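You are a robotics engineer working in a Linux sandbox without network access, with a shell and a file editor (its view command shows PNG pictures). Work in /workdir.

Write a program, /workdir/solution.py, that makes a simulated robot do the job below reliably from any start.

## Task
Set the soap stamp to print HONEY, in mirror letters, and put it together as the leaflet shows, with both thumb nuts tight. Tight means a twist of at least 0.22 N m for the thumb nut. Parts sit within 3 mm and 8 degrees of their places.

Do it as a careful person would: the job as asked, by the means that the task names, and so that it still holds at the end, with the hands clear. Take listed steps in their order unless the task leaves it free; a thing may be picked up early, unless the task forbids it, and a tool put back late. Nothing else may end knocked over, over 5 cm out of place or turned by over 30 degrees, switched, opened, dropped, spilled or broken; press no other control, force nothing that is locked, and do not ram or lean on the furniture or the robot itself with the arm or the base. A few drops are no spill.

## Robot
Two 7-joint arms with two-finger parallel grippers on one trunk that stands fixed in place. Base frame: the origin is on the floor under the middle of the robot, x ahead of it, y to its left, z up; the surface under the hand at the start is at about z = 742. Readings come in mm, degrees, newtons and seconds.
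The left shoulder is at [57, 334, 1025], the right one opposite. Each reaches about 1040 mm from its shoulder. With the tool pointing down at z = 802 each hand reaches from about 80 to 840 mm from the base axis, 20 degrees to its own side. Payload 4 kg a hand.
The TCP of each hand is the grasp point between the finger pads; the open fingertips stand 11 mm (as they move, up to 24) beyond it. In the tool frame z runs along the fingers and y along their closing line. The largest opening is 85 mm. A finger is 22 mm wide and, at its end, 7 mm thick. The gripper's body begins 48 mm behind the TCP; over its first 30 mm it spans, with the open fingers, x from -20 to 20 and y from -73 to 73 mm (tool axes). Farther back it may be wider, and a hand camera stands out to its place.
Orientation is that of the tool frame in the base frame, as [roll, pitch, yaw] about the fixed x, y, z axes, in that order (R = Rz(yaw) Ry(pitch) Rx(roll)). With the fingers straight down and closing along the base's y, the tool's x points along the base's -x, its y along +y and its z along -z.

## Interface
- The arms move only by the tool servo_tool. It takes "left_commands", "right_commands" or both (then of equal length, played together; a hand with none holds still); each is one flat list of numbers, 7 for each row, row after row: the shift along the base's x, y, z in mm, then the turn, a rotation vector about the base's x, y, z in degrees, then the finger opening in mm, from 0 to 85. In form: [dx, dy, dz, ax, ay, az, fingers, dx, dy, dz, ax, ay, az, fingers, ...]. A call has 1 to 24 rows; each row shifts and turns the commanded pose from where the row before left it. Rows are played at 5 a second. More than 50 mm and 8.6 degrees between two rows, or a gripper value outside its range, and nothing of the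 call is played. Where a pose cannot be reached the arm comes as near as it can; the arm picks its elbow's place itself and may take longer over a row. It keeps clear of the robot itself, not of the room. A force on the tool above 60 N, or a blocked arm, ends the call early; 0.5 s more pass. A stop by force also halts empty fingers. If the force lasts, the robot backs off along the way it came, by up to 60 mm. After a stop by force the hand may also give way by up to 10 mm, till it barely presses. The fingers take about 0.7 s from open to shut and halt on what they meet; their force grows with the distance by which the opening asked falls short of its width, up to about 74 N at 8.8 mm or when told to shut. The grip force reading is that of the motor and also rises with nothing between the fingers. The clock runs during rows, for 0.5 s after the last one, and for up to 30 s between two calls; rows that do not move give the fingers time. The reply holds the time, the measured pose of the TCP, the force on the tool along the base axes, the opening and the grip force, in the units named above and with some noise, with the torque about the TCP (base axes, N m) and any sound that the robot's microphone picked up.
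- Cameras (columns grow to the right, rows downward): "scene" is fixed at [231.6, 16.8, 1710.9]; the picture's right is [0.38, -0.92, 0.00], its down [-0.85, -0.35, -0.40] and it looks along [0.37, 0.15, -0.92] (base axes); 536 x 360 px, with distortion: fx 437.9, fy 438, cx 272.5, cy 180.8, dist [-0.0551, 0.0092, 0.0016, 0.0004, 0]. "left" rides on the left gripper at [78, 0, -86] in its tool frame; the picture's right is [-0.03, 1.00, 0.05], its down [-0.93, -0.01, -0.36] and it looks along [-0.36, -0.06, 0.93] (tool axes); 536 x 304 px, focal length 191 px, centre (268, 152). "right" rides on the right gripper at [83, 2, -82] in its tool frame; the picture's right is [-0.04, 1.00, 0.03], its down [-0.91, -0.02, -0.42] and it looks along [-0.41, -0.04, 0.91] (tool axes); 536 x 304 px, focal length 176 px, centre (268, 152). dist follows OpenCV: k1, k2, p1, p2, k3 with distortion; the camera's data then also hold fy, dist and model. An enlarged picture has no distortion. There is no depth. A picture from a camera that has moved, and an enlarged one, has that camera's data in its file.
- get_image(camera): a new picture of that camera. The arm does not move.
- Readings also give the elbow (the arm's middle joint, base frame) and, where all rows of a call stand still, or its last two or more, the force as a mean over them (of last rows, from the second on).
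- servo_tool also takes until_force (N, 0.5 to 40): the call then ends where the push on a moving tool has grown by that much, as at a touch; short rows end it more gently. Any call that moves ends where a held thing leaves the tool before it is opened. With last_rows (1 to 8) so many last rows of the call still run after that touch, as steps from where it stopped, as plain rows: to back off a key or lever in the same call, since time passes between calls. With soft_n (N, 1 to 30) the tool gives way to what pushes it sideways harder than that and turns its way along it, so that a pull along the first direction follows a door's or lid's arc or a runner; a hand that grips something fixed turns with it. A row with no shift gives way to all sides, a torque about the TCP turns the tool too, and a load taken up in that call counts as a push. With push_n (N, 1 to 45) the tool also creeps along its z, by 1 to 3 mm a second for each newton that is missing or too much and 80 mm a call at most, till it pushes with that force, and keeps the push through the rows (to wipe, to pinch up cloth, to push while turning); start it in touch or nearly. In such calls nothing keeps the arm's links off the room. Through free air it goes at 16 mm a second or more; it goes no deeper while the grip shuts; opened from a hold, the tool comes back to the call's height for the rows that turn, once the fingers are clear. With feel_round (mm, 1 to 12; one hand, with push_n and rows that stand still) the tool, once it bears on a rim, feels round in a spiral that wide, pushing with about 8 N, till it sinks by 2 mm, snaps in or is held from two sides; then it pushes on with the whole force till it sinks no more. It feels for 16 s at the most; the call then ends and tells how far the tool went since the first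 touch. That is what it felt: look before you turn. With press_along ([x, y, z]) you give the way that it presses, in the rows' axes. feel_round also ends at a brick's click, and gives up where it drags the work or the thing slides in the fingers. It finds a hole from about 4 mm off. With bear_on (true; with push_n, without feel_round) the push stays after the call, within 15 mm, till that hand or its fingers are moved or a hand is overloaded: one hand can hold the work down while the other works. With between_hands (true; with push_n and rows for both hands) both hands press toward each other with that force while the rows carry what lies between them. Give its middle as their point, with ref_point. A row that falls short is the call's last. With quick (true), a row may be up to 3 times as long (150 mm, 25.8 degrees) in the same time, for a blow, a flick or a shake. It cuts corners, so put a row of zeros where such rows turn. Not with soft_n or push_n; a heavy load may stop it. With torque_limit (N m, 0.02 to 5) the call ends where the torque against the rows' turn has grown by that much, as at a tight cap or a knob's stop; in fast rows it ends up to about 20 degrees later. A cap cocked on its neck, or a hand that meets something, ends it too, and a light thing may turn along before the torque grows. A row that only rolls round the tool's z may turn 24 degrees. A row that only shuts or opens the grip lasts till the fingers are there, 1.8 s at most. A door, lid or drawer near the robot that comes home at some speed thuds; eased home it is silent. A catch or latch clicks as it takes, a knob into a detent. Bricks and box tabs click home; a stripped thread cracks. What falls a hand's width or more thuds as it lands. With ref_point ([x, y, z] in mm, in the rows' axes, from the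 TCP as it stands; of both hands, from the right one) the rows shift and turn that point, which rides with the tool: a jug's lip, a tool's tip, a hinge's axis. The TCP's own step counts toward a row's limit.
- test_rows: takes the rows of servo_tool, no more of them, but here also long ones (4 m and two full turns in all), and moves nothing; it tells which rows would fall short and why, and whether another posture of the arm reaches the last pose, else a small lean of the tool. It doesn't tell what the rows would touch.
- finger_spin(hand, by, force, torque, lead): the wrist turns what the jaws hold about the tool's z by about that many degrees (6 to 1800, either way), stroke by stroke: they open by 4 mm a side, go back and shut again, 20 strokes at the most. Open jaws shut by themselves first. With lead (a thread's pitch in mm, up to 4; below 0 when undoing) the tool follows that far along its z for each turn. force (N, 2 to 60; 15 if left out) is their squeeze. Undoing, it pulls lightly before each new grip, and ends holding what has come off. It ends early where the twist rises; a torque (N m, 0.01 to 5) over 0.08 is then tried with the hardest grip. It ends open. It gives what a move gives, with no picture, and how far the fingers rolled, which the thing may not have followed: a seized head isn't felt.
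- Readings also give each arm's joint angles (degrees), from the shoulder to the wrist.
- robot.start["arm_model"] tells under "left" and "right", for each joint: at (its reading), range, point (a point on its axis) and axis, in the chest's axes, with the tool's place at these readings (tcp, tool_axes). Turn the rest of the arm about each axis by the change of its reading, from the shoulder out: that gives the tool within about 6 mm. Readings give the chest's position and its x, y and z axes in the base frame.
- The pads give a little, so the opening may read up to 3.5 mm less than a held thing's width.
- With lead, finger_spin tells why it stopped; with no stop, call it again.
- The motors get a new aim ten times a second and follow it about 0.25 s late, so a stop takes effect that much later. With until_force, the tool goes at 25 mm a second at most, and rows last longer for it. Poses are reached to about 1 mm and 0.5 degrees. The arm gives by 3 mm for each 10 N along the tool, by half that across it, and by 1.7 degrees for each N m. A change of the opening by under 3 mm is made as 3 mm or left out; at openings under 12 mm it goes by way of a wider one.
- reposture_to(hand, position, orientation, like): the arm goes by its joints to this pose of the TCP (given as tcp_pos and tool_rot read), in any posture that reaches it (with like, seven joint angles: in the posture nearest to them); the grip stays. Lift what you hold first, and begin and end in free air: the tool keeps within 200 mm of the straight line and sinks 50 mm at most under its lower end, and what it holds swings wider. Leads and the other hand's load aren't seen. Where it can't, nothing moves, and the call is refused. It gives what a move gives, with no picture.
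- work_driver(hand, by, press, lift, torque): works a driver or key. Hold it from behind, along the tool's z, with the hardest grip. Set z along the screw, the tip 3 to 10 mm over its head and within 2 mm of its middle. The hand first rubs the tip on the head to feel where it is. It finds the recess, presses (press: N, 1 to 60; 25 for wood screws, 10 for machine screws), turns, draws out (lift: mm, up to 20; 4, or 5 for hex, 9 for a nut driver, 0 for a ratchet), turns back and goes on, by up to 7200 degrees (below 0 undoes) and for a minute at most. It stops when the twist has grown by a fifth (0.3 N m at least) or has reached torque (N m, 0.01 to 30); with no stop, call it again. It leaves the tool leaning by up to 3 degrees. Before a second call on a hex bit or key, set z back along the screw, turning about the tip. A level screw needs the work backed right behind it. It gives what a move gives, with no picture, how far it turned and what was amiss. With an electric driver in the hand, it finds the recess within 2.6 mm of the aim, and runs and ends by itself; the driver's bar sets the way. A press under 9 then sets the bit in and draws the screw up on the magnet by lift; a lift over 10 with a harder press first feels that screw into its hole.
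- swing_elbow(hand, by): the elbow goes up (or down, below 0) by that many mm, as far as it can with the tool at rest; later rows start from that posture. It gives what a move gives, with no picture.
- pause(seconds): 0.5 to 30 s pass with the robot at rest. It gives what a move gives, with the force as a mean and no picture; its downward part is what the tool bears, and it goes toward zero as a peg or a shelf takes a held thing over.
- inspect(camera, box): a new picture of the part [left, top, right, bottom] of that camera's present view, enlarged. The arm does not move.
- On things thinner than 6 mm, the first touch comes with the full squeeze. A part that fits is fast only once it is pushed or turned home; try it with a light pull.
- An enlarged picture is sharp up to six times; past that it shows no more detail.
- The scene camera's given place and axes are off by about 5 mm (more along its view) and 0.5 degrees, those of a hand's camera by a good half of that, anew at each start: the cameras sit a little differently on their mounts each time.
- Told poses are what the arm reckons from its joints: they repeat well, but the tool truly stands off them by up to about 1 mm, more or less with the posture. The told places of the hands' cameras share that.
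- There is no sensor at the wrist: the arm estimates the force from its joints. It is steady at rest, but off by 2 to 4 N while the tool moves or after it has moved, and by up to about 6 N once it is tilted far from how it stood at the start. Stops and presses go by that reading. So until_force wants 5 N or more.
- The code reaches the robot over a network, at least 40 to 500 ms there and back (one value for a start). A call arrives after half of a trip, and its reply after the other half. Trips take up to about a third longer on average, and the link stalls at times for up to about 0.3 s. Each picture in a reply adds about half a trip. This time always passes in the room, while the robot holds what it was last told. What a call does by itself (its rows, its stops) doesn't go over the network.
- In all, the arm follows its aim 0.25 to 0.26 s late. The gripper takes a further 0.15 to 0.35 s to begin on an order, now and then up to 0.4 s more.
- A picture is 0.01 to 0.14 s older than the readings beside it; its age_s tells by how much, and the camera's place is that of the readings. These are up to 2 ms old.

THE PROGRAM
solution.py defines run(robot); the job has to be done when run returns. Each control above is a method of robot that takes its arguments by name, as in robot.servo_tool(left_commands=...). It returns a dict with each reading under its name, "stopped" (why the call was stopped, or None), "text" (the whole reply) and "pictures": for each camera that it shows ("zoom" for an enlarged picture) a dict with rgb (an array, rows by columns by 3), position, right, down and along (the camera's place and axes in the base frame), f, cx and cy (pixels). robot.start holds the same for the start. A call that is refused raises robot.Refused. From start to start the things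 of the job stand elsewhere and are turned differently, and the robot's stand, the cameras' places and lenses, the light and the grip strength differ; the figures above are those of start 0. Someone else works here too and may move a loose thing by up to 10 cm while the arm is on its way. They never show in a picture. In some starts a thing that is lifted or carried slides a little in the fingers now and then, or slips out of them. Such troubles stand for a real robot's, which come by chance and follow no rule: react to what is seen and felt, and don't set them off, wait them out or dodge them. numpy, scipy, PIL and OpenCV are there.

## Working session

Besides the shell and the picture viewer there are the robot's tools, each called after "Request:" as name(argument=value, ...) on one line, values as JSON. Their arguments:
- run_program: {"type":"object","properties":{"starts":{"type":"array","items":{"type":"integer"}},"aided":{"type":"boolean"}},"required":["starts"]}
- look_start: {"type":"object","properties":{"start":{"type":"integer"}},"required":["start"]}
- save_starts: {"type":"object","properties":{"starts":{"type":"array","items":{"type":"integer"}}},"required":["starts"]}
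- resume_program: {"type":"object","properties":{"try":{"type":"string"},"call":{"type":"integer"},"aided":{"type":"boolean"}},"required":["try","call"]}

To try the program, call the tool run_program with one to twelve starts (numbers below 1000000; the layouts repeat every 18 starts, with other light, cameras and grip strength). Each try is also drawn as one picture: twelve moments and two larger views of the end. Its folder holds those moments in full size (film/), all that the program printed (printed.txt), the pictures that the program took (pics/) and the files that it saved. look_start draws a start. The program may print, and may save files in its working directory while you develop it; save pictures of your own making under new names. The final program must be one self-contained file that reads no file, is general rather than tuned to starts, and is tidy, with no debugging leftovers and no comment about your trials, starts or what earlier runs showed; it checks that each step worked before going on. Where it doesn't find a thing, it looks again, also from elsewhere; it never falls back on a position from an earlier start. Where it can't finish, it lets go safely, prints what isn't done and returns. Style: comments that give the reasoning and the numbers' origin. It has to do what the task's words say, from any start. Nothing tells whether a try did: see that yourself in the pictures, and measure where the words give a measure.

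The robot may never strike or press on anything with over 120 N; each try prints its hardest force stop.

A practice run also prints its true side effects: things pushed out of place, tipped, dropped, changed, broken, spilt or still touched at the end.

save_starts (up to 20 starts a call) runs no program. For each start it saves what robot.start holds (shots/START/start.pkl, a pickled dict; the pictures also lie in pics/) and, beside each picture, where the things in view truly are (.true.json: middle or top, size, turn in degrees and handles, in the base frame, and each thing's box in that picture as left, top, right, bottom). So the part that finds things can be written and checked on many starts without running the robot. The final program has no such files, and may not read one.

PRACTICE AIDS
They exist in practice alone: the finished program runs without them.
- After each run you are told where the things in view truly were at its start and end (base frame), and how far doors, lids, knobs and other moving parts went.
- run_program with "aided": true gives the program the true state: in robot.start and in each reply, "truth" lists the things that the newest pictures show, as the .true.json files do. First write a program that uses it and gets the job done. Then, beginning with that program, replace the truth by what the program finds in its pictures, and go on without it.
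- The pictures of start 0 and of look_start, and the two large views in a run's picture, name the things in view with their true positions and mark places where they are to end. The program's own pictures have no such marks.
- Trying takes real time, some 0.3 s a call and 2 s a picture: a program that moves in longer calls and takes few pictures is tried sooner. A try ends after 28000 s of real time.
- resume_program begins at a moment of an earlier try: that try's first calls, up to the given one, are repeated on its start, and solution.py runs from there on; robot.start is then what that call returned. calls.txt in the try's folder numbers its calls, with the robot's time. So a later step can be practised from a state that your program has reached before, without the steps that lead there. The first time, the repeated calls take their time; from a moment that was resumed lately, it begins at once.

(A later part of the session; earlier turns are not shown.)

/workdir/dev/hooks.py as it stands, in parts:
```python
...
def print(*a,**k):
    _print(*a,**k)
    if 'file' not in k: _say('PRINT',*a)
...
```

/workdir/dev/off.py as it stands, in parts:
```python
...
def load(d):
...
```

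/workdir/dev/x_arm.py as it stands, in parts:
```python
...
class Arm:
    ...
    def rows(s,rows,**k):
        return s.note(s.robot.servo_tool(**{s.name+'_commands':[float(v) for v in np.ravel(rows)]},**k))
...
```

```bash
cd /workdir && cut -c1-190 runs/014_start1/log.txt | head -150
```

```text
[168 156 v17] STOCK table 749.0 size 1.070 wall 614
    base [669.2  16.  781.1] y-156.7 t0.0 s0.00
    leaflet [904.1  21.4 880.5] y-3.3 t0.0 s0.31
    type_board [670.1 263.3 756.2] y79.1 t0.0 s0.48
    fittings_board [671.2 264.6 758.2] y-101.0 t0.0 s0.26
    clamp [ 697.7 -241.7  774.4] y69.4 t0.0 s0.48
    guide [ 623.3 -185.4  767.7] y-58.2 t0.0 s0.71
    guide [ 619.2 -264.3  768.1] y70.9 t0.0 s0.41
    nut [ 580.4 -126.   765. ] y14.8 t0.0 s0.67
    nut [ 609.8 -318.7  765.1] y18.6 t0.0 s0.64
    spacer [ 661.6 -155.9  763.4] y0.2 t0.0 s0.60
    spacer [ 541.3 -242.4  764.1] y0.9 t0.0 s0.56
    N [640.1 151.1 767.6] y171.8 t0.0 s0.57
    block [547.1 176.3 760.2] y-2.0 t90.0 s0.56
    block [808.6 273.6 760.4] y78.6 t90.0 s0.51
    Y [783.9 238.7 766.9] y20.0 t0.0 s0.49
    block [768.2 178.1 760.1] y-76.0 t90.0 s0.48
    K [627.3 293.  776.7] y-101.1 t0.0 s0.34
    L [618.1 250.8 776.3] y79.1 t0.0 s0.34
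[168 156 v17] PLAN left Y [783.9 238.7 766.9] y20.0 t0.0 s0.49 -> Y [450.    0.  767.7] y-60.0 t0.0 s0.49 w23.5 tilt 15/15 tip [ 0.8  0.  14. ] 
[175 196 v19]   SEEN Y [784.5 237.3 766.9] y20.0 t0.0 s0.70 d [ 0.6 -1.4 -0. ]
[182 208 v20]   HOLD w23.7/23.5 off [-0.7 -0.1  0.8] r-0.7
[188 218 v21]   SLIDE [-0.1  0.1] r-0.0
[193 229 v21]   LOWER 6 short -1.0 [ 0.5 -0.7] F [-0.4 -2.5  3.9]
[202 241 v23]   SEEN Y [450.5  -1.6 767.7] y-60.0 t0.0 s0.50 d [ 0.  -0.9 -0.1]
[202 241 v23] PLAN left Y [450.5  -1.6 767.7] y-60.0 t0.0 s0.50 -> Y [698.7  28.8 780.9] y-156.7 t0.0 s0.00 w17.1 tilt 7/7 tip [-5.3 -0.  24.4] final
[209 251 v25]   SEEN Y [450.8  -2.1 767.7] y-60.0 t0.0 s0.62 d [ 0.2 -0.4  0.1]
[216 264 v26]   HOLD w17.1/17.1 off [-0.5 -0.   0.2] r-1.7
[218 268 v26]   reply servo_tool {} stopped in row 5 (left hand): the held thing left the tool | 
[218 268 v26] PRINT Looking again: the letter block Y has slipped out of the fingers.
[356 387 v38]   LOW take_stock base [0.42]
[356 387 v38]   BASE d [ 0.1 -0.  -0.2]
[356 387 v38] STOCK table 749.0 size 1.070 wall 586
    base [669.3  16.  781.1] y-156.9 t0.0 s0.00
    leaflet [904.   21.6 881.2] y-3.2 t0.0 s0.31
    type_board [669.9 262.2 756.4] y78.9 t0.0 s0.49
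    fittings_board [669.8 263.  758.4] y-101.1 t0.0 s0.28
    clamp [ 698.1 -241.7  774. ] y69.5 t0.0 s0.52
    guide [ 623.5 -185.4  767.2] y-58.2 t0.0 s0.69
    guide [ 619.6 -264.8  767.1] y-110.0 t0.0 s0.64
    nut [ 610.1 -318.9  764.7] y18.4 t0.0 s0.72
    nut [ 580.6 -126.3  765.1] y16.8 t0.0 s0.68
    spacer [ 661.4 -156.2  764.2] y-0.6 t0.0 s0.53
    spacer [ 541.4 -242.6  764.5] y-1.4 t0.0 s0.48
    block [547.1 176.1 760.4] y-0.7 t90.0 s0.48
    N [640.2 150.9 766.8] y-8.6 t0.0 s0.48
    block [433.8  28.9 754.9] y-65.7 t90.0 s0.48
    block [808.9 273.6 761. ] y81.3 t90.0 s0.44
    K [627.6 293.1 776.2] y-100.9 t0.0 s0.43
    block [768.4 177.8 759.4] y-76.5 t90.0 s0.43
    L [618.2 250.9 775.9] y78.5 t0.0 s0.40
[356 387 v38] PLAN left block [547.1 176.1 760.4] y-0.7 t90.0 s0.48 -> block [490.  -42.  767.7] y0.0 t0.0 s0.48 w15.0 tilt 45/45 tip [ 0.  -2.3 14.8] final
[363 429 v40]   LOW examine block [0.]
[363 429 v40] PRINT Looking again: the letter block is not where it should be.
[501 552 v52]   LOW take_stock base [0.44]
[501 552 v52]   BASE d [-0.1  0.   0.1]
[501 552 v52] STOCK table 749.0 size 1.070 wall 612
    base [669.2  16.1 781.1] y-156.8 t0.0 s0.00
    leaflet [902.   26.6 877.4] y-3.2 t0.0 s0.32
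    type_board [670.  262.6 755. ] y78.8 t0.0 s0.41
    fittings_board [671.4 264.2 757.5] y-101.0 t0.0 s0.26
    clamp [ 697.9 -242.2  775.2] y69.4 t0.0 s0.46
    guide [ 619.5 -265.   768.2] y-110.1 t0.0 s0.70
    guide [ 623.4 -185.7  767.8] y-58.4 t0.0 s0.68
    nut [ 580.9 -126.   765.2] y14.7 t0.0 s0.64
    nut [ 609.9 -319.1  765.7] y19.6 t0.0 s0.62
    spacer [ 541.5 -242.7  764.4] y-0.9 t0.0 s0.61
    spacer [ 661.7 -156.2  763.6] y-1.2 t0.0 s0.54
    block [809.  273.6 759.5] y79.0 t90.0 s0.61
    N [640.2 151.3 768. ] y-7.8 t0.0 s0.54
    block [768.1 178.3 760.9] y-76.2 t90.0 s0.49
    block [434.   28.7 754.5] y115.0 t90.0 s0.46
    K [627.2 292.8 776.1] y-101.2 t0.0 s0.42
    block [523.3 245.7 760.5] y5.1 t90.0 s0.34
    L [617.8 250.8 775.5] y77.9 t0.0 s0.33
[501 552 v52] PLAN left block [809.  273.6 759.5] y79.0 t90.0 s0.61 -> block [476.  -52.  760.8] y30.0 t90.0 s0.61 w15.0 tilt 15/15 tip [ 0.  -3.1 17.9] 
[508 593 v54]   SEEN block [809.2 271.9 759.5] y79.0 t90.0 s0.58 d [ 0.2 -1.7  0.1]
[516 605 v55]   HOLD w14.7/15.0 off [-0.7 -0.  -0. ] r0.2
[522 615 v56]   SLIDE [-0.1  0.2] r0.3
[526 625 v56]   LOWER 6 short -1.6 [-0.1 -0.6] F [ 0.7 -1.2  1.3]
[534 636 v58]   SEEN block [475.9 -53.3 760.8] y30.0 t90.0 s0.62 d [-0.1 -0.6 -0.1]
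[534 636 v58] PLAN right block [475.9 -53.3 760.8] y30.0 t90.0 s0.62 -> block [476.  -52.  767.7] y-150.0 t0.0 s0.62 w15.0 tilt 30/60 tip [ 0.  -2.8 15.5] final
[542 651 v60]   SEEN E [477.  -52.6 760.8] y-149.4 t90.0 s0.67 d [ 0.9  0.7 -0. ]
[542 651 v60] PLAN left block [768.1 178.3 760.9] y-76.2 t90.0 s0.49 -> block [392.  -46.  767.7] y-30.0 t0.0 s0.49 w15.0 tilt 30/60 tip [ 0.  -2.8 15.5] final
[550 671 v62]   SEEN block [767.9 176.4 760.9] y-76.3 t90.0 s0.60 d [-0.1 -2.  -0.1]
[557 683 v63]   HOLD w14.7/15.0 off [ 0.3 -0.1  0.2] r-0.7
[564 695 v64]   SLIDE [-2.6  2.9] r-5.6
[565 699 v64]   reply servo_tool {} stopped in row 9 (left hand): the held thing left the tool | 
[565 699 v64] PRINT Looking again: the letter block has slipped out of the fingers.
[703 825 v76]   LOW take_stock base [0.47]
[703 825 v76]   BASE d [ 0.1 -0.   0.1]
[703 825 v76] STOCK table 749.0 size 1.070 wall 614
    base [669.2  16.  781.1] y-156.7 t0.0 s0.00
    leaflet [903.9  21.3 880.4] y-3.2 t0.0 s0.27
    type_board [670.  263.4 756.1] y79.0 t0.0 s0.48
    fittings_board [670.4 265.8 758.1] y-100.9 t0.0 s0.27
    clamp [ 697.9 -242.   774.6] y69.4 t0.0 s0.49
    guide [ 619.2 -264.8  767.8] y-110.3 t0.0 s0.74
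    guide [ 623.6 -185.6  767.6] y-58.2 t0.0 s0.71
    nut [ 609.8 -319.1  765. ] y-9.6 t0.0 s0.69
    nut [ 580.8 -126.1  764.5] y15.3 t0.0 s0.61
    spacer [ 661.9 -156.   763.4] y-1.7 t0.0 s0.65
    spacer [ 541.4 -242.7  764.1] y-0.5 t0.0 s0.61
    block [434.3  28.6 755.8] y-55.3 t90.0 s0.51
    block [476.  -51.7 760.1] y30.1 t90.0 s0.51
    block [374.3 -72.2 758.7] y-30.3 t90.0 s0.50
    N [640.1 150.6 768.4] y-7.9 t0.0 s0.48
    block [523.7 245.  760.8] y6.5 t90.0 s0.46
    K [627.2 292.8 774.9] y-101.0 t0.0 s0.40
    L [618.2 250.9 776.1] y79.2 t0.0 s0.39
[703 825 v76] PLAN right block [434.3  28.6 755.8] y-55.3 t90.0 s0.51 -> block [358.   12.  767.7] y-60.0 t0.0 s0.51 w23.5 tilt 30/60 tip [ 0.9  0.  17.7] final
[710 867 v78]   SEEN Y [435.1  28.8 755.8] y-55.0 t90.0 s0.61 d [0.9 0.2 0.3]
[712 876 v78] PRINT Not done: letter block Y, letter block E, letter block N, letter block O, letter block H, spacer, spacer, window clamp, bar guide, bar guide, thumb nut, thumb nut.
[712 876 v78] END real 921 cpu 306
```

```bash
cd /workdir && cut -c1-200 runs/014_start13/log.txt | grep -v '^    ' | grep -v 'BASE d\|LOW take\|no hand' | head -130
```

```text
[172 167 v17] STOCK table 741.5 size 1.022 wall 506
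[172 167 v17] PLAN left Y [822.2 151.4 757.4] y150.2 t0.0 s0.49 -> Y [ 663.6 -136.   771.9] y-176.5 t0.0 s0.00 w22.5 tilt 15/15 tip [-0.8  0.  13.4] final
[179 209 v19]   SEEN Y [822.3 150.9 757.4] y149.1 t0.0 s0.60 d [ 0.  -0.5 -1.1]
[186 221 v20]   HOLD w22.3/22.5 off [ 0.6  0.  -0.5] r-0.9
[193 232 v21]   SLIDE [ 0.1 -0.2] r-0.3
[203 246 v22]   LOWER 12 short -0.8 [ 0.1 -0.1] F [-2.5  1.8  4.3]
[212 258 v24]   SEEN Y [ 663.5 -136.   771.9] y-176.6 t0.0 s0.69 d [ 0.2 -0.1 -0. ]
[212 258 v24]   SITS True [ 0.4 -0.1  0. ]
[212 258 v24] PLAN right E [665.   24.7 750.2] y-13.5 t90.0 s0.61 -> E [450.    0.  759.3] y-120.0 t0.0 s0.61 w14.3 tilt 30/60 tip [ 0.  -2.7 14.8] 
[220 275 v26]   SEEN E [665.7  25.5 750.2] y-13.2 t90.0 s0.58 d [0.6 0.8 0.3]
[227 287 v27]   HOLD w14.3/14.3 off [-0.8 -0.1  0.6] r-0.9
[237 318 v28]   LOWER 6 short -2.6 [ 0.  -0.6] F [1.2 1.7 0.4]
[245 329 v30]   SEEN E [451.1  -0.5 759.3] y-119.8 t0.0 s0.56 d [ 1.1  0.1 -0.1]
[245 329 v30] PLAN right E [451.1  -0.5 759.3] y-119.8 t0.0 s0.56 -> E [ 647.7 -136.8  771.9] y-176.5 t0.0 s0.00 w16.3 tilt 0/0 tip [ 4.7  0.  22.7] final
[252 344 v32]   SEEN E [450.6   0.1 759.3] y-119.6 t0.0 s0.55 d [-0.5  0.6  0.2]
[259 356 v33]   HOLD w16.4/16.3 off [-0.2 -0.1  1. ] r-1.0
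[266 364 v34]   SLIDE [ 0.  -0.2] r-0.6
[271 370 v35]   SLIDE [-0.1 -0. ] r-0.3
[274 377 v35]   LOWER 12 short 0.9 [0.1 0.2] F [-0.4  1.5  6.7]
[283 389 v37]   SEEN E [ 649.2 -136.9  771.9] y-176.8 t0.0 s0.50 d [ 0.6  0.3 -0.3]
[283 389 v37]   SITS True [1.  0.4 0. ]
[283 389 v37] PLAN right N [630.8  98.  766.1] y74.6 t0.0 s0.43 -> N [ 632.9 -138.3  771.9] y-176.5 t0.0 s0.00 w16.3 tilt 7/7 tip [ 5.3  0.  23.3] final
[290 404 v39]   SEEN N [631.5  97.9 766.1] y74.2 t0.0 s0.45 d [ 0.8 -0.1 -0.4]
[297 415 v40]   HOLD w16.4/16.3 off [ 0.9 -0.1  0. ] r1.1
[310 434 v42]   SLIDE [-0.1 -0. ] r-0.3
[313 442 v42]   LOWER 12 short -0.3 [0.3 0.2] F [-1.5 -0.2  3.6]
[322 453 v44]   SEEN N [ 635.9 -138.2  771.9] y-176.2 t0.0 s0.46 d [ 2.6 -0.3  0.5]
[322 453 v44]   SITS False [ 2.7 -0.   0. ]
[322 453 v44] PLAN right N [ 635.9 -138.2  771.9] y-176.2 t0.0 s0.46 -> N [ 633.1 -138.2  771.9] y-176.5 t0.0 s0.00 w16.3 tilt 0/0 tip [ 4.7  0.  22.7] final
[329 463 v46]   SEEN N [ 633.5 -138.5  771.9] y-176.2 t0.0 s0.55 d [-2.3 -0.3 -0.1]
[336 475 v47]   HOLD w16.4/16.3 off [0.7 0.2 0.8] r-0.2
[343 482 v48]   SLIDE [0.1 0.3] r1.3
[349 487 v49]   SLIDE [-1.1 -0.1] r-3.4
[356 499 v49]   reply servo_tool {'until_force': 12} stopped in row 7 (right hand): force | 
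[356 499 v49]   LOWER 12 short 4.9 [-0.8 -0.2] F [ 0.9  1.1 -0.9]
[357 517 v49]   reply servo_tool {'push_n': 15, 'feel_round': 3, 'press_along': [0, 0, -1]}  | the right tool went since the first touch: [-0.2, -0.2, -0.2]
[366 529 v51]   SEEN N [ 633.5 -138.5  771.9] y-175.8 t0.0 s0.56 d [ 0.6 -0.2  0.5]
[366 529 v51]   SITS True [ 0.3 -0.5 -0. ]
[366 529 v51] PLAN left O [807.2  89.3 757.7] y-5.1 t0.0 s0.53 -> O [ 617.9 -139.   771.9] y3.5 t0.0 s0.00 w16.3 tilt 15/15 tip [-3.7 -0.  23.4] final
[374 544 v53]   SEEN O [807.4  88.7 757.7] y-5.8 t0.0 s0.57 d [ 0.2 -0.6 -0.7]
[381 557 v54]   HOLD w16.4/16.3 off [-1.4 -0.1  1.3] r-0.7
[383 560 v54]   reply servo_tool {} stopped in row 1 (left hand): the held thing left the tool | 
[383 560 v54] PRINT Looking again: the letter block O has slipped out of the fingers.
[521 686 v66] STOCK table 741.5 size 1.022 wall 504
[521 686 v66] PLAN left O [806.   89.5 757.6] y-3.6 t0.0 s0.47 -> O [ 617.8 -138.6  771.9] y3.6 t0.0 s0.00 w16.3 tilt 15/15 tip [-3.7 -0.  23.4] final
[528 728 v68]   SEEN O [806.3  89.  757.6] y-3.2 t0.0 s0.59 d [ 0.3 -0.6  0.4]
[535 740 v69]   HOLD w16.4/16.3 off [-0.4 -0.1  0.2] r-0.4
[536 742 v69]   reply servo_tool {} stopped in row 4 (left hand): the held thing left the tool | 
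[536 742 v69] PRINT Looking again: the letter block O has slipped out of the fingers.
[674 867 v81] STOCK table 741.5 size 1.022 wall 506
[674 867 v81] PLAN left O [805.9  89.1 757.8] y-2.7 t0.0 s0.52 -> O [ 617.8 -138.6  771.9] y3.5 t0.0 s0.00 w16.3 tilt 15/15 tip [-3.7 -0.  23.4] final
[681 908 v83]   SEEN O [805.8  88.4 757.8] y-2.7 t0.0 s0.55 d [-0.1 -0.6  0. ]
[688 920 v84]   HOLD w16.4/16.3 off [-0.5 -0.1  0.4] r-0.6
[695 929 v85]   SLIDE [-0.  -0.2] r-0.6
[701 934 v86]   SLIDE [ 0.  -0.2] r-0.3
[705 943 v86]   LOWER 12 short -0.7 [ 0.3 -0.4] F [-1.7  2.1  3.4]
[714 955 v88]   SEEN O [ 618.  -139.   771.9] y3.6 t0.0 s0.59 d [ 0.6 -0.1  0.1]
[714 955 v88]   SITS True [ 0.9 -0.4  0. ]
[714 955 v88] PLAN left H [808.8  41.4 757.4] y100.2 t0.0 s0.51 -> H [ 601.8 -139.5  771.9] y-176.5 t0.0 s0.00 w22.5 tilt 45/45 tip [-2.2  0.  14.2] final
[721 971 v90]   SEEN H [808.   40.7 757.4] y100.6 t0.0 s0.48 d [-0.8 -0.8  0.4]
[728 983 v91]   HOLD w22.3/22.5 off [-0.6 -0.1  0.5] r0.0
[731 991 v91]   reply reposture_to {'hand': 'left'} stopped (left hand): the held thing left the tool | heard: thud
[731 991 v91] PRINT Looking again: the letter block H has slipped out of the fingers.
[868 1115 v103] STOCK table 741.5 size 1.022 wall 508
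[868 1115 v103] PLAN right block [702.4 -46.8 746.9] y-36.5 t90.0 s0.63 -> block [450.    0.  759.3] y-30.0 t0.0 s0.63 w22.5 tilt 30/60 tip [ 0.9  0.  16.9] final
[875 1156 v105]   SEEN H [702.7 -47.3 746.9] y-36.4 t90.0 s0.64 d [ 0.3 -0.5  0.1]
[875 1156 v105] PLAN right H [702.7 -47.3 746.9] y-36.4 t90.0 s0.64 -> H [450.    0.  759.3] y-30.0 t0.0 s0.64 w22.5 tilt 30/60 tip [ 0.9  0.  16.9] 
[882 1165 v107]   SEEN H [703.  -46.7 746.9] y-36.5 t90.0 s0.59 d [ 0.4  0.6 -0.2]
[889 1177 v108]   HOLD w22.3/22.5 off [-0.7 -0.3  0.6] r0.4
[895 1197 v109]   SLIDE [-0.1  0.1] r0.0
[899 1207 v109]   LOWER 6 short -2.5 [-0.4 -0.3] F [ 2.8  2.7 -0.3]
[907 1218 v111]   SEEN H [451.4  -0.3 759.3] y-30.2 t0.0 s0.51 d [ 1.7 -0.   0. ]
[907 1218 v111] PLAN right H [451.4  -0.3 759.3] y-30.2 t0.0 s0.51 -> H [ 602.4 -139.6  771.9] y3.4 t0.0 s0.00 w16.3 tilt 0/0 tip [-4.7 -0.  22.7] final
[914 1237 v113]   SEEN H [450.9  -0.3 759.3] y-29.8 t0.0 s0.56 d [-0.5 -0.1  0.4]
[921 1249 v114]   HOLD w16.4/16.3 off [-0.4  0.1 -0.4] r0.4
[941 1275 v116]   LOWER 12 short 0.6 [ 0.3 -0.3] F [1.4 1.1 5. ]
[950 1288 v118]   SEEN H [ 603.  -140.2  771.9] y2.9 t0.0 s0.51 d [ 0.1  0.1 -0.5]
[950 1288 v118]   SITS True [ 0.5 -0.2  0. ]
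[950 1288 v118] PLAN right spacer [ 552.2 -283.2  755.5] y-165.6 t0.0 s0.63 -> spacer [ 708.6 -133.5  768.5] y-161.5 t0.0 s0.00 w20.4 tilt 0/0 tip [0.  0.  3.1] final
[957 1298 v120]   SEEN spacer [ 552.7 -283.3  755.5] y-166.9 t0.0 s0.72 d [ 0.6 -0.1 -1.4]
[964 1310 v121]   HOLD w20.1/20.4 off [0.5 0.1 0.8] r-0.0
[971 1320 v122]   SLIDE [-0.2  0.1] r-0.3
[975 1324 v123]   SLIDE [-0.4  0.4] r-0.9
[983 1338 v123]   LOWER 12 short 0.2 [0.2 0.5] F [-5.5 -1.2 10.6]
[985 1342 v123] PRINT Looking again: the right hand did not get to where it was sent.
[1123 1468 v135] STOCK table 741.5 size 1.022 wall 502
[1123 1468 v135]   SITS True [ 0.2  0.6 -0.2]
[1123 1468 v135] PLAN right spacer [ 583.1 -348.9  755.2] y14.7 t0.0 s0.67 -> spacer [ 557.5 -142.5  768.5] y33.5 t0.0 s0.00 w20.4 tilt 0/0 tip [0.  0.  3.1] final
[1130 1509 v137]   SEEN spacer [ 583.5 -349.2  755.2] y12.8 t0.0 s0.60 d [ 0.5 -0.3 -1.9]
[1137 1521 v138]   HOLD w20.5/20.4 off [0.  0.1 0. ] r0.1
[1149 1529 v139]   SLIDE [-0.4  0.4] r-0.3
[1159 1537 v140]   SLIDE [-0.4  0.4] r0.0
[1166 1553 v140]   LOWER 12 short -0.0 [ 0.1 -0.1] F [-1.7  1.   8.6]
[1175 1565 v142]   SEEN spacer [ 557.3 -143.4  768.5] y33.2 t0.0 s0.70 d [ 0.  -0.1 -0.6]
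[1175 1565 v142]   SITS True [ 0.2 -0.2  0. ]
[1175 1565 v142] PLAN right clamp [ 719.1 -330.9  765.5] y-77.1 t0.0 s0.45 -> clamp [ 632.6 -138.3  780.8] y3.7 t0.0 s0.00 w51.1 tilt 0/0 tip [ 0.   0.  -3.1] final
[1187 1578 v144]   SEEN clamp [ 719.4 -331.1  765.5] y-77.0 t0.0 s0.65 d [ 0.3 -0.2  0.1]
[1201 1592 v145]   HOLD w51.1/51.1 off [ 0.3 -0.1  0.2] r-0.1
[1224 1615 v147]   SLIDE [0. 0.] r0.0
[1232 1632 v147]   LOWER 12 short -0.5 [0.4 0. ] F [0.8 1.6 3.8]
[1241 1640 v148]   LOW examine clamp [0.23]
[1241 1640 v148] PRINT Looking again: the window clamp is not where it should be.
[1379 1767 v160] STOCK table 741.5 size 1.022 wall 506
[1515 1916 v172] STOCK table 741.5 size 1.022 wall 504
[1651 2062 v184] STOCK table 741.5 size 1.022 wall 506
[1787 2211 v196] STOCK table 741.5 size 1.022 wall 506
[1923 2360 v208] STOCK table 741.5 size 1.022 wall 502
[1923 2360 v208] PRINT Not done: window clamp, bar guide, bar guide, thumb nut, thumb nut.
[1923 2360 v208] END real 2130 cpu 539
```

```bash
cd /workdir && cut -c1-260 runs/014_start0/log.txt | grep -v '^    ' | grep -v 'LOW take\|no hand' | tail -75
```

```text
[506 571 v71]   reply servo_tool {'until_force': 12} stopped in row 6 (right hand): force | 
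[506 571 v71]   LOWER 12 short 23.7 [ 0.4 -0.2] F [-0.3  3.  -1.4]
[507 590 v71]   reply servo_tool {'push_n': 15, 'feel_round': 3, 'press_along': [0, 0, -1]}  | the right tool went since the first touch: [-0.4, -0.9, -1.1]
[515 598 v72]   LOW examine clamp [0.28]
[520 601 v73]   LOW examine clamp [0.26]
[520 601 v73]   SEEN clamp [574.8 134.7 781.7] y89.3 t0.0 s0.28 d [-0.1  1.   0.4]
[520 601 v73]   SITS True [-0.7 -0.4  0. ]
[520 601 v73] PLAN left guide [ 556.  -158.9  760.5] y-13.9 t0.0 s0.70 -> guide [576.  197.9 792.4] y89.5 t0.0 s0.00 w36.5 tilt 0/0 tip [-13.2   0.    6.1] final
[529 618 v75]   SEEN guide [ 556.2 -158.3  760.5] y-13.8 t0.0 s0.84 d [0.1 0.6 0.1]
[537 630 v76]   HOLD w36.4/36.5 off [ 0.2 -0.1 -0.3] r3.5
[547 640 v77]   SLIDE [0. 0.] r-0.3
[547 640 v77]   LOW sight_base base [0.22]
[553 647 v78]   BASE d [-0.1 -0.4  0. ]
[557 654 v78]   LOWER 12 short 1.8 [ 0.3 -0.1] F [-0.7  0.7  9.8]
[567 664 v80]   SEEN guide [576.  196.9 792.4] y89.7 t0.0 s0.60 d [-0.3 -0.7  0. ]
[567 664 v80]   SITS True [ 0.1 -0.6 -0. ]
[567 664 v80] PLAN left guide [583.9 -65.1 761. ] y-80.2 t0.0 s0.68 -> guide [574.9  71.8 792.4] y-90.4 t0.0 s0.00 w36.5 tilt 0/0 tip [-13.2   0.    6.1] final
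[575 678 v82]   SEEN guide [584.4 -64.8 761. ] y-80.1 t0.0 s0.77 d [0.5 0.4 0.1]
[583 690 v83]   HOLD w36.4/36.5 off [-0.2 -0.2 -0.1] r0.4
[593 698 v84]   SLIDE [-0.1  0.2] r0.0
[599 704 v85]   BASE d [ 0.4 -0.2 -0.2]
[606 714 v85]   LOWER 12 short 1.1 [ 0.4 -0.4] F [-0.5 -0.1  7.3]
[616 724 v87]   SEEN guide [575.6  71.7 792.4] y-90.5 t0.0 s0.65 d [0.1 0.6 0.3]
[616 724 v87]   SITS True [ 0.4  0.1 -0. ]
[616 724 v87] PLAN left nut [572.4  -0.7 750. ] y65.4 t0.0 s0.83 -> nut [576.6 209.5 809.6] y149.4 t0.0 s0.00 w29.4 tilt 0/0 tip [0.  0.  8.1] final
[623 732 v89]   SEEN nut [573.   -0.4 750. ] y64.0 t0.0 s0.80 d [ 0.7  0.3 -1.5]
[630 742 v90]   HOLD w29.2/29.4 off [ 0.6 -0.1 -0.1] r0.8
[640 752 v91]   SLIDE [-0. -0.] r0.0
[646 756 v92]   BASE d [-0.3  0.5  0. ]
[653 765 v92]   LOWER 12 short 1.8 [-0.5 -0.1] F [-2.3 -1.5 10.1]
[662 775 v94]   SEEN nut [575.6 210.2 809.6] y149.1 t0.0 s0.68 d [-0.2  0.4 -0.1]
[662 775 v94]   SITS True [-0.6  0.3  0. ]
[672 839 v94]   reply finger_spin {'hand': 'left', 'by': 720, 'force': 20, 'torque': 0.32, 'lead': 1.25}  | fingers rolled: 720.0 | strokes: 5
[673 841 v94]   reply servo_tool {}  | left hand out of reach, approached as far as the arm can: row 5 (row 5: joint 7 at its end (1 is at the shoulder); short by 0.0 mm and 7.0 degrees)
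[673 841 v94] PRINT Looking again: the left hand did not get to where it was sent.
[811 939 v106]   BASE d [-0.2 -0.8 -0.1]
[811 939 v106] STOCK table 742.7 size 1.014 wall 600
[811 939 v106]   SITS True [-0.4  0.3 -1.6]
[818 1032 v106]   reply finger_spin {'hand': 'left', 'by': 720, 'force': 20, 'torque': 0.32, 'lead': 1.25}  | fingers rolled: 720.0 | strokes: 5
[824 1092 v106]   reply finger_spin {'hand': 'left', 'by': 720, 'force': 20, 'torque': 0.32, 'lead': 1.25}  | fingers rolled: 720.0 | strokes: 5
[828 1128 v106]   reply finger_spin {'hand': 'left', 'by': 720, 'force': 20, 'torque': 0.32, 'lead': 1.25} the twist at the wrist rose to the torque asked for | fingers rolled: 218.0 | strokes: 4
[832 1132 v107] NUT 0.5 [0.51]
[832 1132 v107] PLAN left nut [ 457.4 -153.6  754.9] y-30.1 t44.3 s0.72 -> nut [444.    2.  750.8] y-90.0 t0.0 s0.72 w29.4 tilt 15/30 tip [-1.2 -0.3  8.5] 
[839 1142 v109]   SEEN nut [ 457.4 -153.4  754.9] y-30.8 t44.3 s0.77 d [-0.1  0.1 -0.7]
[846 1152 v110]   HOLD w29.5/29.4 off [-0.2  0.1  0.1] r-0.5
[852 1162 v111]   SLIDE [-0. -0.] r0.0
[860 1175 v111]   LOWER 6 short -0.2 [ 0.6 -0.6] F [ 0.8 -0.7  2.6]
[868 1184 v113]   SEEN nut [444.9   1.3 750.8] y-91.1 t0.0 s0.80 d [ 0.3  0.  -0.8]
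[868 1184 v113] PLAN left nut [444.9   1.3 750.8] y-61.1 t0.0 s0.80 -> nut [574.4  59.1 809.6] y-60.7 t0.0 s0.00 w29.4 tilt 0/0 tip [0.  0.  8.1] final
[875 1194 v115]   SEEN nut [444.8   2.2 750.8] y-61.3 t0.0 s0.72 d [-0.1  0.8 -0.1]
[882 1204 v116]   HOLD w29.2/29.4 off [0.5 0.  0.4] r0.5
[898 1216 v118]   BASE d [0.2 0.4 0.2]
[905 1224 v118]   LOWER 12 short 2.7 [-0.2  0.1] F [-2.3  2.1 11.6]
[906 1241 v118]   reply servo_tool {'push_n': 15, 'feel_round': 3, 'press_along': [0, 0, -1]}  | the left tool went since the first touch: [-4.4, 0.2, -0.9]
[915 1251 v120]   SEEN nut [570.2  59.9 809.6] y-62.5 t0.0 s0.72 d [-0.1  0.6  0.6]
[915 1251 v120]   SITS False [-4.6  0.4  0. ]
[915 1251 v120] PLAN left nut [570.2  59.9 809.6] y-62.5 t0.0 s0.72 -> nut [574.8  59.5 809.6] y-60.6 t0.0 s0.00 w29.4 tilt 0/0 tip [0.  0.  8.1] final
[921 1256 v122]   SEEN nut [569.8  60.2 809.6] y-62.2 t0.0 s0.74 d [-0.4  0.3  0.3]
[928 1267 v123]   HOLD w29.2/29.4 off [-0.2 -0.   0.5] r-0.3
[938 1272 v124]   SLIDE [-0. -0.] r0.0
[938 1272 v124]   LOW sight_base base [0.2]
[944 1277 v125]   BASE d [-0.  -0.4 -0. ]
[948 1283 v125]   LOWER 12 short -0.0 [ 0.4 -0.6] F [-0.7 -0.5  5.7]
[954 1290 v126]   LOW examine nut [0.04]
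[954 1290 v126] PRINT Looking again: the thumb nut is not where it should be.
[1091 1376 v138]   BASE d [0.1 0.1 0. ]
[1091 1376 v138] STOCK table 742.7 size 1.014 wall 648
[1228 1488 v150]   BASE d [-0.1 -0.  -0.1]
[1228 1488 v150] STOCK table 742.7 size 1.014 wall 668
[1364 1601 v162]   BASE d [0.1 0.1 0.1]
[1364 1601 v162] STOCK table 742.7 size 1.014 wall 576
[1501 1713 v174]   BASE d [ 0.  -0.1  0. ]
[1501 1713 v174] STOCK table 742.7 size 1.014 wall 646
[1502 1745 v174] PRINT Not done: thumb nut.
[1502 1745 v174] END real 1881 cpu 312
```

```bash
cd /workdir && for d in runs/014_*; do echo $d; stat -c '%w | %y' $d/log.txt | cut -c1-90; done; grep -A6 'STOCK' runs/014_start0/log.txt | tail -32 | cut -c1-150; python - <<'E'
import pickle,numpy as np
np.set_printoptions(precision=1,suppress=True,linewidth=200)
st,L=pickle.load(open('/workdir/runs/014_start13/rec.pkl','rb'))
for n,name,k,r in L:
    if 976<=n<=986:
        c=k.get('right_commands')
        print(n,name,None if c is None else (len(c)//7,np.array(c).reshape(-1,7)[:,:6].sum(0)),r['right_tcp_pos'],r['right_tool_rot'],r['right_joint angles'],r['right_wrist_force'],r['stopped'])
E
```

```text
runs/014_start0
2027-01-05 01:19:47.550128210 +0000 | 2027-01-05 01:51:08.522196958 +0000
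runs/014_start1
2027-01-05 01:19:51.730128363 +0000 | 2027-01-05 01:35:12.639719800 +0000
runs/014_start13
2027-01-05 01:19:50.466128317 +0000 | 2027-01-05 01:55:20.066206152 +0000
runs/014_start2
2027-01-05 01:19:44.602128102 +0000 | 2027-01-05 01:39:26.265612983 +0000
--
[1091 1376 v138] STOCK table 742.7 size 1.014 wall 648
    base [572.8 134.2 773.4] y-92.0 t0.0 s0.30
    leaflet [843.6 174.8 871. ] y-11.4 t0.0 s0.31
    type_board [593.  376.9 745.6] y79.7 t0.0 s0.40
    fittings_board [ 578.2 -129.9  751.1] y-107.3 t0.0 s0.53
    nut [706.4  49.5 750. ] y16.6 t180.0 s0.55
    K [552.4 405.5 767.6] y-100.6 t0.0 s0.40
--
[1228 1488 v150] STOCK table 742.7 size 1.014 wall 668
    base [572.7 134.2 773.4] y-92.1 t0.0 s0.30
    leaflet [835.6 163.3 862.4] y-11.4 t0.0 s0.30
    type_board [593.6 376.9 746. ] y79.8 t0.0 s0.50
    fittings_board [ 578.4 -130.2  751.4] y-107.3 t0.0 s0.52
    nut [706.5  49.4 749.7] y16.7 t180.0 s0.58
    L [545.  365.4 767.2] y79.9 t0.0 s0.39
--
[1364 1601 v162] STOCK table 742.7 size 1.014 wall 576
    base [572.8 134.3 773.4] y-92.0 t0.0 s0.30
    leaflet [843.9 174.9 870.8] y-11.4 t0.0 s0.29
    type_board [593.  377.6 746.1] y79.7 t0.0 s0.39
    fittings_board [ 578.4 -130.   750.7] y-107.4 t0.0 s0.55
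    nut [706.7  49.4 749.1] y16.5 t180.0 s0.59
    L [545.1 365.4 768. ] y79.6 t0.0 s0.43
--
[1501 1713 v174] STOCK table 742.7 size 1.014 wall 646
    base [572.8 134.1 773.4] y-92.0 t0.0 s0.30
    leaflet [836.7 165.6 863. ] y-11.4 t0.0 s0.31
    type_board [593.5 376.8 747.9] y79.7 t0.0 s0.48
    fittings_board [ 578.4 -130.   751.1] y-107.3 t0.0 s0.54
    nut [706.5  49.4 750.1] y16.7 t180.0 s0.64
    L [545.  365.2 767.8] y80.0 t0.0 s0.39
976 servo_tool (1, array([ 0.4,  0. , -5.5,  0.4, -0.5, -0. ])) [708.6, -132.9, 835.1] [-180.0, -0.9, 18.5] [11.4, 62.7, -17.3, 43.1, 15.9, 75.0, -5.0] [-0.7, 1.9, -0.4] None
977 servo_tool (1, array([-0.1, -0.4, -0.1,  0. , -0. , -0. ])) [708.5, -132.9, 835.4] [-180.0, -0.9, 18.5] [11.4, 62.7, -17.3, 43.0, 15.9, 75.1, -5.0] [-0.7, 2.0, -0.4] None
978 servo_tool (1, array([-0. , -0.4, -0.3,  0. , -0. , -0. ])) [708.6, -134.5, 834.2] [-180.0, -0.8, 18.5] [11.2, 62.7, -17.3, 43.3, 15.9, 74.8, -4.9] [2.0, 1.7, 0.6] None
979 servo_tool (1, array([-0.1,  0.4,  0.3,  0. , -0.1, -0. ])) [708.0, -133.4, 835.7] [-180.0, -0.9, 18.5] [11.3, 62.5, -17.3, 43.4, 15.8, 74.9, -5.0] [1.2, 0.0, 1.2] None
980 servo_tool (1, array([ 0.2, -0.1, -0.4,  0. , -0. , -0. ])) [708.7, -134.3, 834.1] [-180.0, -0.8, 18.5] [11.2, 62.7, -17.3, 43.3, 15.8, 74.9, -4.9] [0.2, 1.5, -0.2] None
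981 servo_tool (10, array([ -0.3,   0.6, -28.1,   0. ,  -0.1,  -0. ])) [708.8, -133.6, 812.8] [-179.9, -1.3, 18.4] [11.1, 63.5, -17.0, 45.5, 15.9, 71.4, -5.3] [-2.6, -2.3, 5.6] None
982 servo_tool (9, array([ -0.4,  -0.1, -20.8,  -0.2,   0.3,   0.1])) [708.5, -133.2, 790.3] [-179.9, -1.0, 18.4] [11.2, 65.2, -16.7, 46.0, 16.0, 69.5, -5.4] [-3.1, -0.4, 5.3] None
983 servo_tool (3, array([-0.1, -0.5, -4.3, -0.1,  0. ,  0.1])) [708.6, -133.2, 790.2] [-179.9, -1.0, 18.4] [11.2, 65.3, -16.6, 45.9, 16.0, 69.6, -5.4] [-5.5, -1.2, 10.6] None
984 servo_tool (2, array([0., 0., 0., 0., 0., 0.])) [708.4, -133.2, 790.2] [-179.8, -1.0, 18.5] [11.2, 65.1, -16.7, 46.2, 16.0, 69.3, -5.4] [0.1, 1.4, -0.1] None
985 servo_tool (6, array([ 0.,  0., 35.,  0.,  0.,  0.])) [708.4, -133.3, 816.4] [-179.8, -1.0, 18.5] [11.3, 63.5, -16.7, 44.8, 15.5, 72.3, -5.0] [1.3, 2.9, -1.0] None
986 servo_tool (11, array([ 0. ,  0. , 50.1,  0. ,  0. ,  0. ])) [708.7, -133.2, 867.8] [-179.8, -1.1, 18.5] [11.6, 60.9, -16.8, 40.8, 14.8, 78.7, -4.2] [1.4, 1.6, -1.6] None
```

View /workdir/runs/014_start0/film.png

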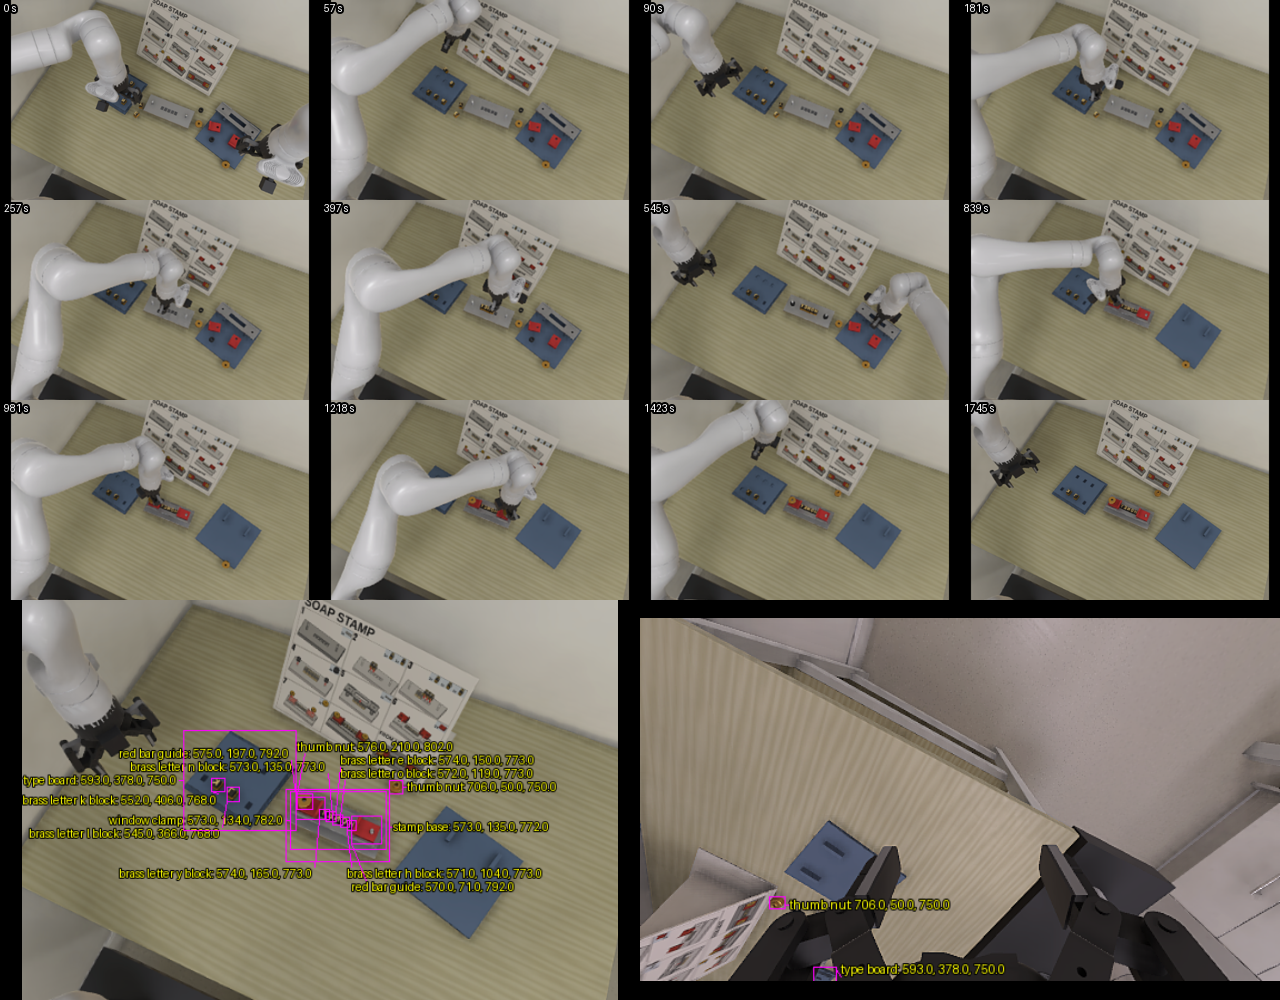

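```bash
cd /workdir && cat > dev/m1.py <<'E'
import pickle,numpy as np,sys,glob
np.set_printoptions(precision=1,suppress=True,linewidth=200)
for d in sorted(glob.glob('/workdir/runs/%s*'%sys.argv[1])):
    st,L=pickle.load(open(d+'/rec.pkl','rb'));prev=st;E=[];rows=[]
    for i,(n,name,k,r) in enumerate(L):
        for h in('left','right'):
            c=k.get(h+'_commands')
            if c and not r['stopped'] and 'push_n' not in k:
                s=np.array(c).reshape(-1,7)[:,:3].sum(0);m=np.array(r[h+'_tcp_pos'])-prev[h+'_tcp_pos']
                nx=np.array(L[i+1][3][h+'_tcp_pos'])-r[h+'_tcp_pos'] if i+1<len(L) and L[i+1][1]=='pause' else None
                e=m-s;E.append(np.linalg.norm(e))
                if E[-1]>2.6 and not(k.get('until_force') in(12,6) and len(c)//7<7): rows.append((n,len(c)//7,k.get('until_force'),s,e,r[h+'_wrist_force'],'next',nx,round(r['t']-prev['t'],1)))
        prev=r
    print(d,len(E),np.percentile(E,[50,75,90]))
    for x in rows[:14]: print('  ',*x)
E
python dev/m1.py 014; python - <<'E'
import pickle
st,L=pickle.load(open('/workdir/runs/014_start13/rec.pkl','rb'))
for n,name,k,r in L:
    if n in(981,985): print(r['text'][:1500]);print()
E
```

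```text
/workdir/runs/014_start0 332 [0.6 0.9 1.3]
   196 6 None [ 0.  0. 35.] [ 0.2  0.9 -3.5] [0.5, -1.5, 0.2] next None 1.9
   239 6 None [ 0.  0. 35.] [ 0.1 -0.3 -3.6] [0.6, 0.9, -1.1] next None 1.9
   281 6 None [ 0.  0. 35.] [ 0.   0.6 -4.3] [0.2, -0.6, -1.1] next None 1.9
   323 6 None [ 0.  0. 35.] [-0.1  0.1 -3.9] [0.2, -0.6, -0.6] next None 1.9
   361 6 None [ 0.  0. 35.] [ 0.8 -0.5 -2.9] [0.3, -1.3, -1.2] next None 1.9
   406 6 None [ 0.  0. 35.] [-0.5  0.3 -3.9] [-0.3, -1.2, -1.6] next None 1.9
   453 6 None [ 0.  0. 35.] [ 0.2  0.2 -3.8] [0.0, 2.6, -0.6] next None 1.9
   509 6 None [ 0.  0. 35.] [-1.4 -3.7 -4.5] [0.5, 1.7, -1.2] next None 1.9
   559 6 None [ 0.  0. 35.] [-0.7 -0.2 -6.1] [0.7, -1.3, 0.0] next None 1.8
   608 6 None [ 0.  0. 35.] [-1.1  0.  -6. ] [0.2, 0.5, -1.5] next None 1.9
   655 6 None [ 0.  0. 35.] [ 0.6  0.8 -6.6] [0.4, 0.2, -1.5] next None 1.9
   908 6 None [ 0.  0. 35.] [ 0.7  1.5 -4.9] [0.2, 0.2, -1.0] next None 1.9
   950 6 None [ 0.  0. 35.] [-0.6 -0.2 -3.4] [1.2, -1.0, -1.5] next None 1.9
/workdir/runs/014_start1 79 [0.5 0.7 0.9]
   195 6 None [ 0.  0. 35.] [-0.2 -0.3 -2.7] [1.4, -1.9, -0.7] next None 2.0
/workdir/runs/014_start13 274 [0.6 0.8 1.4]
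   205 6 None [ 0.  0. 35.] [-0.7 -0.4 -3.7] [0.8, 0.5, 0.0] next None 2.1
   276 6 None [ 0.  0. 35.] [ 0.1 -0.5 -4.6] [0.3, 1.4, -0.4] next None 2.1
   315 6 None [ 0.  0. 35.] [ 0.1 -0.8 -3.6] [0.6, 0.1, -0.2] next None 2.1
   359 6 None [ 0.  0. 35.] [ 2.7 -0.7 -4.4] [-0.4, -2.0, -1.1] next None 2.2
   707 6 None [ 0.  0. 35.] [-0.3  0.  -3.2] [-1.3, -0.5, -1.1] next None 2.0
   943 6 None [ 0.  0. 35.] [-0.3  0.2 -4.7] [2.2, 0.6, -0.7] next None 2.3
   981 10 12 [ -0.3   0.6 -28.1] [0.4 0.1 6.8] [-2.6, -2.3, 5.6] next None 2.9
   985 6 None [ 0.  0. 35.] [ 0.  -0.1 -8.8] [1.3, 2.9, -1.0] next None 2.1
   1168 6 None [ 0.  0. 35.] [-1.1 -0.3 -4.3] [-0.4, 0.7, -3.1] next None 2.1
   1234 6 None [ 0.  0. 35.] [ 0.  -0.6 -2.8] [0.3, 1.3, -0.8] next None 2.1
/workdir/runs/014_start2 177 [0.5 0.7 1.4]
   241 6 None [ 0.  0. 35.] [ 0.1  0.3 -3.6] [0.7, -0.6, 0.7] next None 1.9
   279 6 None [ 0.  0. 35.] [ 0.4 -0.3 -3.8] [0.5, 0.3, -0.6] next None 1.9
   319 6 None [ 0.  0. 35.] [-0.5  0.2 -3.4] [0.6, -0.2, -0.1] next None 1.9
   358 6 None [ 0.  0. 35.] [ 0.5 -0.4 -3.8] [1.8, -0.1, -0.1] next None 1.9
   399 6 None [ 0.  0. 35.] [-0.1  0.  -3.9] [-0.2, 0.4, -0.6] next None 1.9
   445 6 None [ 0.  0. 35.] [ 0.5  0.4 -2.8] [0.2, 1.2, 0.2] next None 2.1
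   507 6 None [ 0.  0. 35.] [ 0.2 -0.7 -3.4] [-1.6, 0.4, -1.2] next None 1.9
t: 1334.2
left_tcp_pos: [459.9, 336.1, 1011.4]
left_tool_rot: [-179.9, 0.0, 60.1]
left_wrist_force: [-1.7, 0.5, -1.9]
left_torque: [-0.06, -0.26, -0.14]
left_gripper_width: 85.2
left_grasp_force: 0.0
left_joint angles: [-29.3, 18.7, -37.9, 95.0, 12.1, 70.6, -71.4]
left_elbow: [170.9, 399.9, 1424.9]
right_tcp_pos: [708.8, -133.6, 812.8]
right_tool_rot: [-179.9, -1.3, 18.4]
right_wrist_force: [-2.6, -2.3, 5.6]
right_torque: [0.01, 0.03, -0.01]
right_gripper_width: 20.1
right_grasp_force: 25.8
right_joint angles: [11.1, 63.5, -17.0, 45.5, 15.9, 71.4, -5.3]
right_elbow: [430.1, -262.9, 1214.0]
right joints allow a turn about the tool's z of: [190.0, -190.0]
chest position: [0.1, -0.1, 1024.6]
chest axes: [[1.0, 0.0, 0.0002], [0.0, 1.0, 0.0], [-0.0002, 0.0, 1.0]]

t: 1342.4
left_tcp_pos: [460.1, 336.1, 1011.3]
left_tool_rot: [-179.9, 0.0, 60.1]
left_wrist_force: [-1.2, 0.1, -1.8]
left_torque: [-0.03, -0.23, -0.11]
left_gripper_width: 85.2
left_grasp_force: 0.1
left_joint angles: [-29.3, 18.7, -37.9, 95.0, 12.1, 70.6, -71.4]
left_elbow: [170.9, 399.9, 1424.9]
right_tcp_pos: [708.4, -133.3, 816.4]
right_tool_rot: [-179.8, -1.0, 18.5]
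right_wrist_force: [1.3, 2.9, -1.0]
right_torque: [-0.5, 0.23, -0.19]
right_gripper_width: 28.5
right_grasp_force: 0.1
right_joint angles: [11.3, 63.5, -16.7, 44.8, 15.5, 72.3, -5.0]
right_elbow: [429.1, -262.0, 1214.0]
right joints allow a turn about the tool's z of: [190.0, -190.0]
chest position: [0.3, -0.1, 1024.6]
chest axes: [[1.0, 0.0, 0.0], [0.0, 1.0, 0.0], [0.0, 0.0, 1.0]]
```

```bash
cd /workdir && cat > dev/m2.py <<'E'
import pickle,numpy as np,sys,glob
np.set_printoptions(precision=1,suppress=True,linewidth=200)
for d in sorted(glob.glob('/workdir/runs/%s*'%sys.argv[1])):
    st,L=pickle.load(open(d+'/rec.pkl','rb'));prev=st;out=[];cur=None
    for i,(n,name,k,r) in enumerate(L):
        for h in('left','right'):
            if k.get(h+'_commands') or k.get('hand')==h:
                f=r[h+'_grasp_force'];c=k.get(h+'_commands')
                if f>3 and cur is None: cur=[n,h[0],r[h+'_gripper_width'],c and round(c[6],1),[]]
                if cur and cur[1]==h[0]:
                    cur[-1].append(round(f))
                    if r['stopped'] and 'left the' in r['stopped']: cur[-1].append('SLIP w%.1f'%r[h+'_gripper_width'])
                    if f<3: out.append(cur);cur=None
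    print(d)
    for x in out[:16]: print('  ',*x)
E
python dev/m2.py 014
```

```text
/workdir/runs/014_start0
   177 l 16.3 9.2 [44, 44, 44, 44, 44, 44, 44, 45, 0]
   215 l 16.3 9.2 [50, 50, 50, 50, 50, 49, 50, 50, 49, 50, 50, 50, 0]
   258 l 16.1 9.2 [44, 44, 44, 44, 44, 44, 45, 45, 44, 44, 44, 44, 0]
   300 l 16.1 9.2 [50, 50, 50, 49, 49, 49, 49, 50, 50, 50, 49, 50, 0]
   342 l 16.1 9.2 [45, 45, 44, 45, 45, 45, 44, 44, 0]
   380 l 19.9 13.3 [42, 42, 42, 42, 42, 42, 42, 42, 42, 0]
   426 r 19.9 13.3 [44, 44, 44, 44, 44, 44, 44, 44, 44, 43, 0]
   476 r 50.9 43.7 [43, 44, 43, 43, 43, 43, 44, 43, 43, 43, 44, 43, 43, 0]
   534 l 36.4 29.5 [44, 44, 44, 44, 44, 44, 44, 44, 44, 44, 0]
   580 l 36.4 29.5 [44, 44, 44, 43, 44, 44, 44, 44, 44, 44, 44, 44, 44, 0]
   628 l 29.2 22.4 [43, 43, 43, 43, 43, 43, 43, 43, 43, 43, 43, 44, 0]
   844 l 29.5 22.4 [46, 46, 47, 46, 47, 46, 47, 46, 46, 46, 46, 46, 0]
   880 l 29.2 22.4 [44, 44, 44, 44, 44, 44, 44, 44, 44, 44, 44, 44, 43, 0]
   926 l 29.2 22.4 [44, 44, 43, 44, 44, 44, 43, 44, 43, 0]
/workdir/runs/014_start1
   180 l 23.7 16.5 [51, 51, 51, 51, 51, 51, 51, 50, 51, 0]
   214 l 17.1 10.1 [52, 52, 0, 'SLIP w2.4']
   513 l 14.7 8.0 [32, 32, 33, 32, 32, 32, 33, 32, 0]
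   555 l 14.7 8.0 [52, 51, 52, 52, 52, 0, 'SLIP w1.5']
/workdir/runs/014_start13
   184 l 22.3 15.5 [30, 30, 29, 29, 30, 30, 30, 29, 29, 30, 0]
   225 r 14.3 7.3 [28, 27, 28, 28, 28, 28, 28, 28, 0]
   257 r 16.4 9.3 [28, 27, 28, 27, 27, 28, 28, 28, 0]
   295 r 16.4 9.3 [28, 28, 27, 27, 27, 28, 27, 27, 0]
   334 r 16.4 9.3 [27, 27, 27, 27, 27, 27, 27, 27, 27, 27, 27, 27, 27, 0]
   379 l 16.4 9.3 [27, 0]
   533 l 16.4 9.3 [28, 0, 'SLIP w7.1']
   686 l 16.4 9.3 [27, 27, 27, 27, 27, 27, 26, 27, 27, 0]
   726 l 22.3 15.5 [29, 29, 30, 0, 'SLIP w13.6']
   887 r 22.3 15.5 [27, 27, 26, 26, 26, 27, 26, 27, 0]
   919 r 16.4 9.3 [27, 27, 27, 27, 27, 27, 27, 27, 28, 27, 27, 0]
   962 r 20.1 13.4 [26, 26, 26, 26, 26, 26, 27, 27, 27, 26, 26, 26, 26, 0]
   1135 r 20.5 13.4 [26, 27, 26, 26, 26, 26, 26, 26, 27, 26, 27, 26, 0]
   1192 r 51.1 44.1 [26, 27, 27, 26, 27, 26, 26, 26, 26, 26, 26, 26, 27, 26, 0]
/workdir/runs/014_start2
   179 l 15.2 8.0 [88, 88, 88, 88, 88, 88, 88, 88, 87, 0]
   218 l 15.2 8.0 [58, 58, 58, 58, 58, 59, 58, 58, 58, 58, 58, 58, 0]
   260 l 15.2 8.0 [54, 54, 54, 54, 54, 54, 54, 54, 0]
   298 l 14.8 8.0 [54, 54, 54, 54, 55, 54, 54, 54, 54, 0]
   338 l 14.8 8.0 [54, 54, 54, 53, 54, 54, 54, 54, 0]
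   378 r 18.6 11.8 [75, 75, 75, 75, 75, 75, 75, 75, 75, 75, 75, 0]
   418 r 18.6 11.8 [75, 75, 75, 74, 74, 75, 74, 74, 74, 74, 0]
   469 r 46.7 39.9 [85, 85, 85, 85, 85, 85, 85, 85, 85, 85, 0]
```

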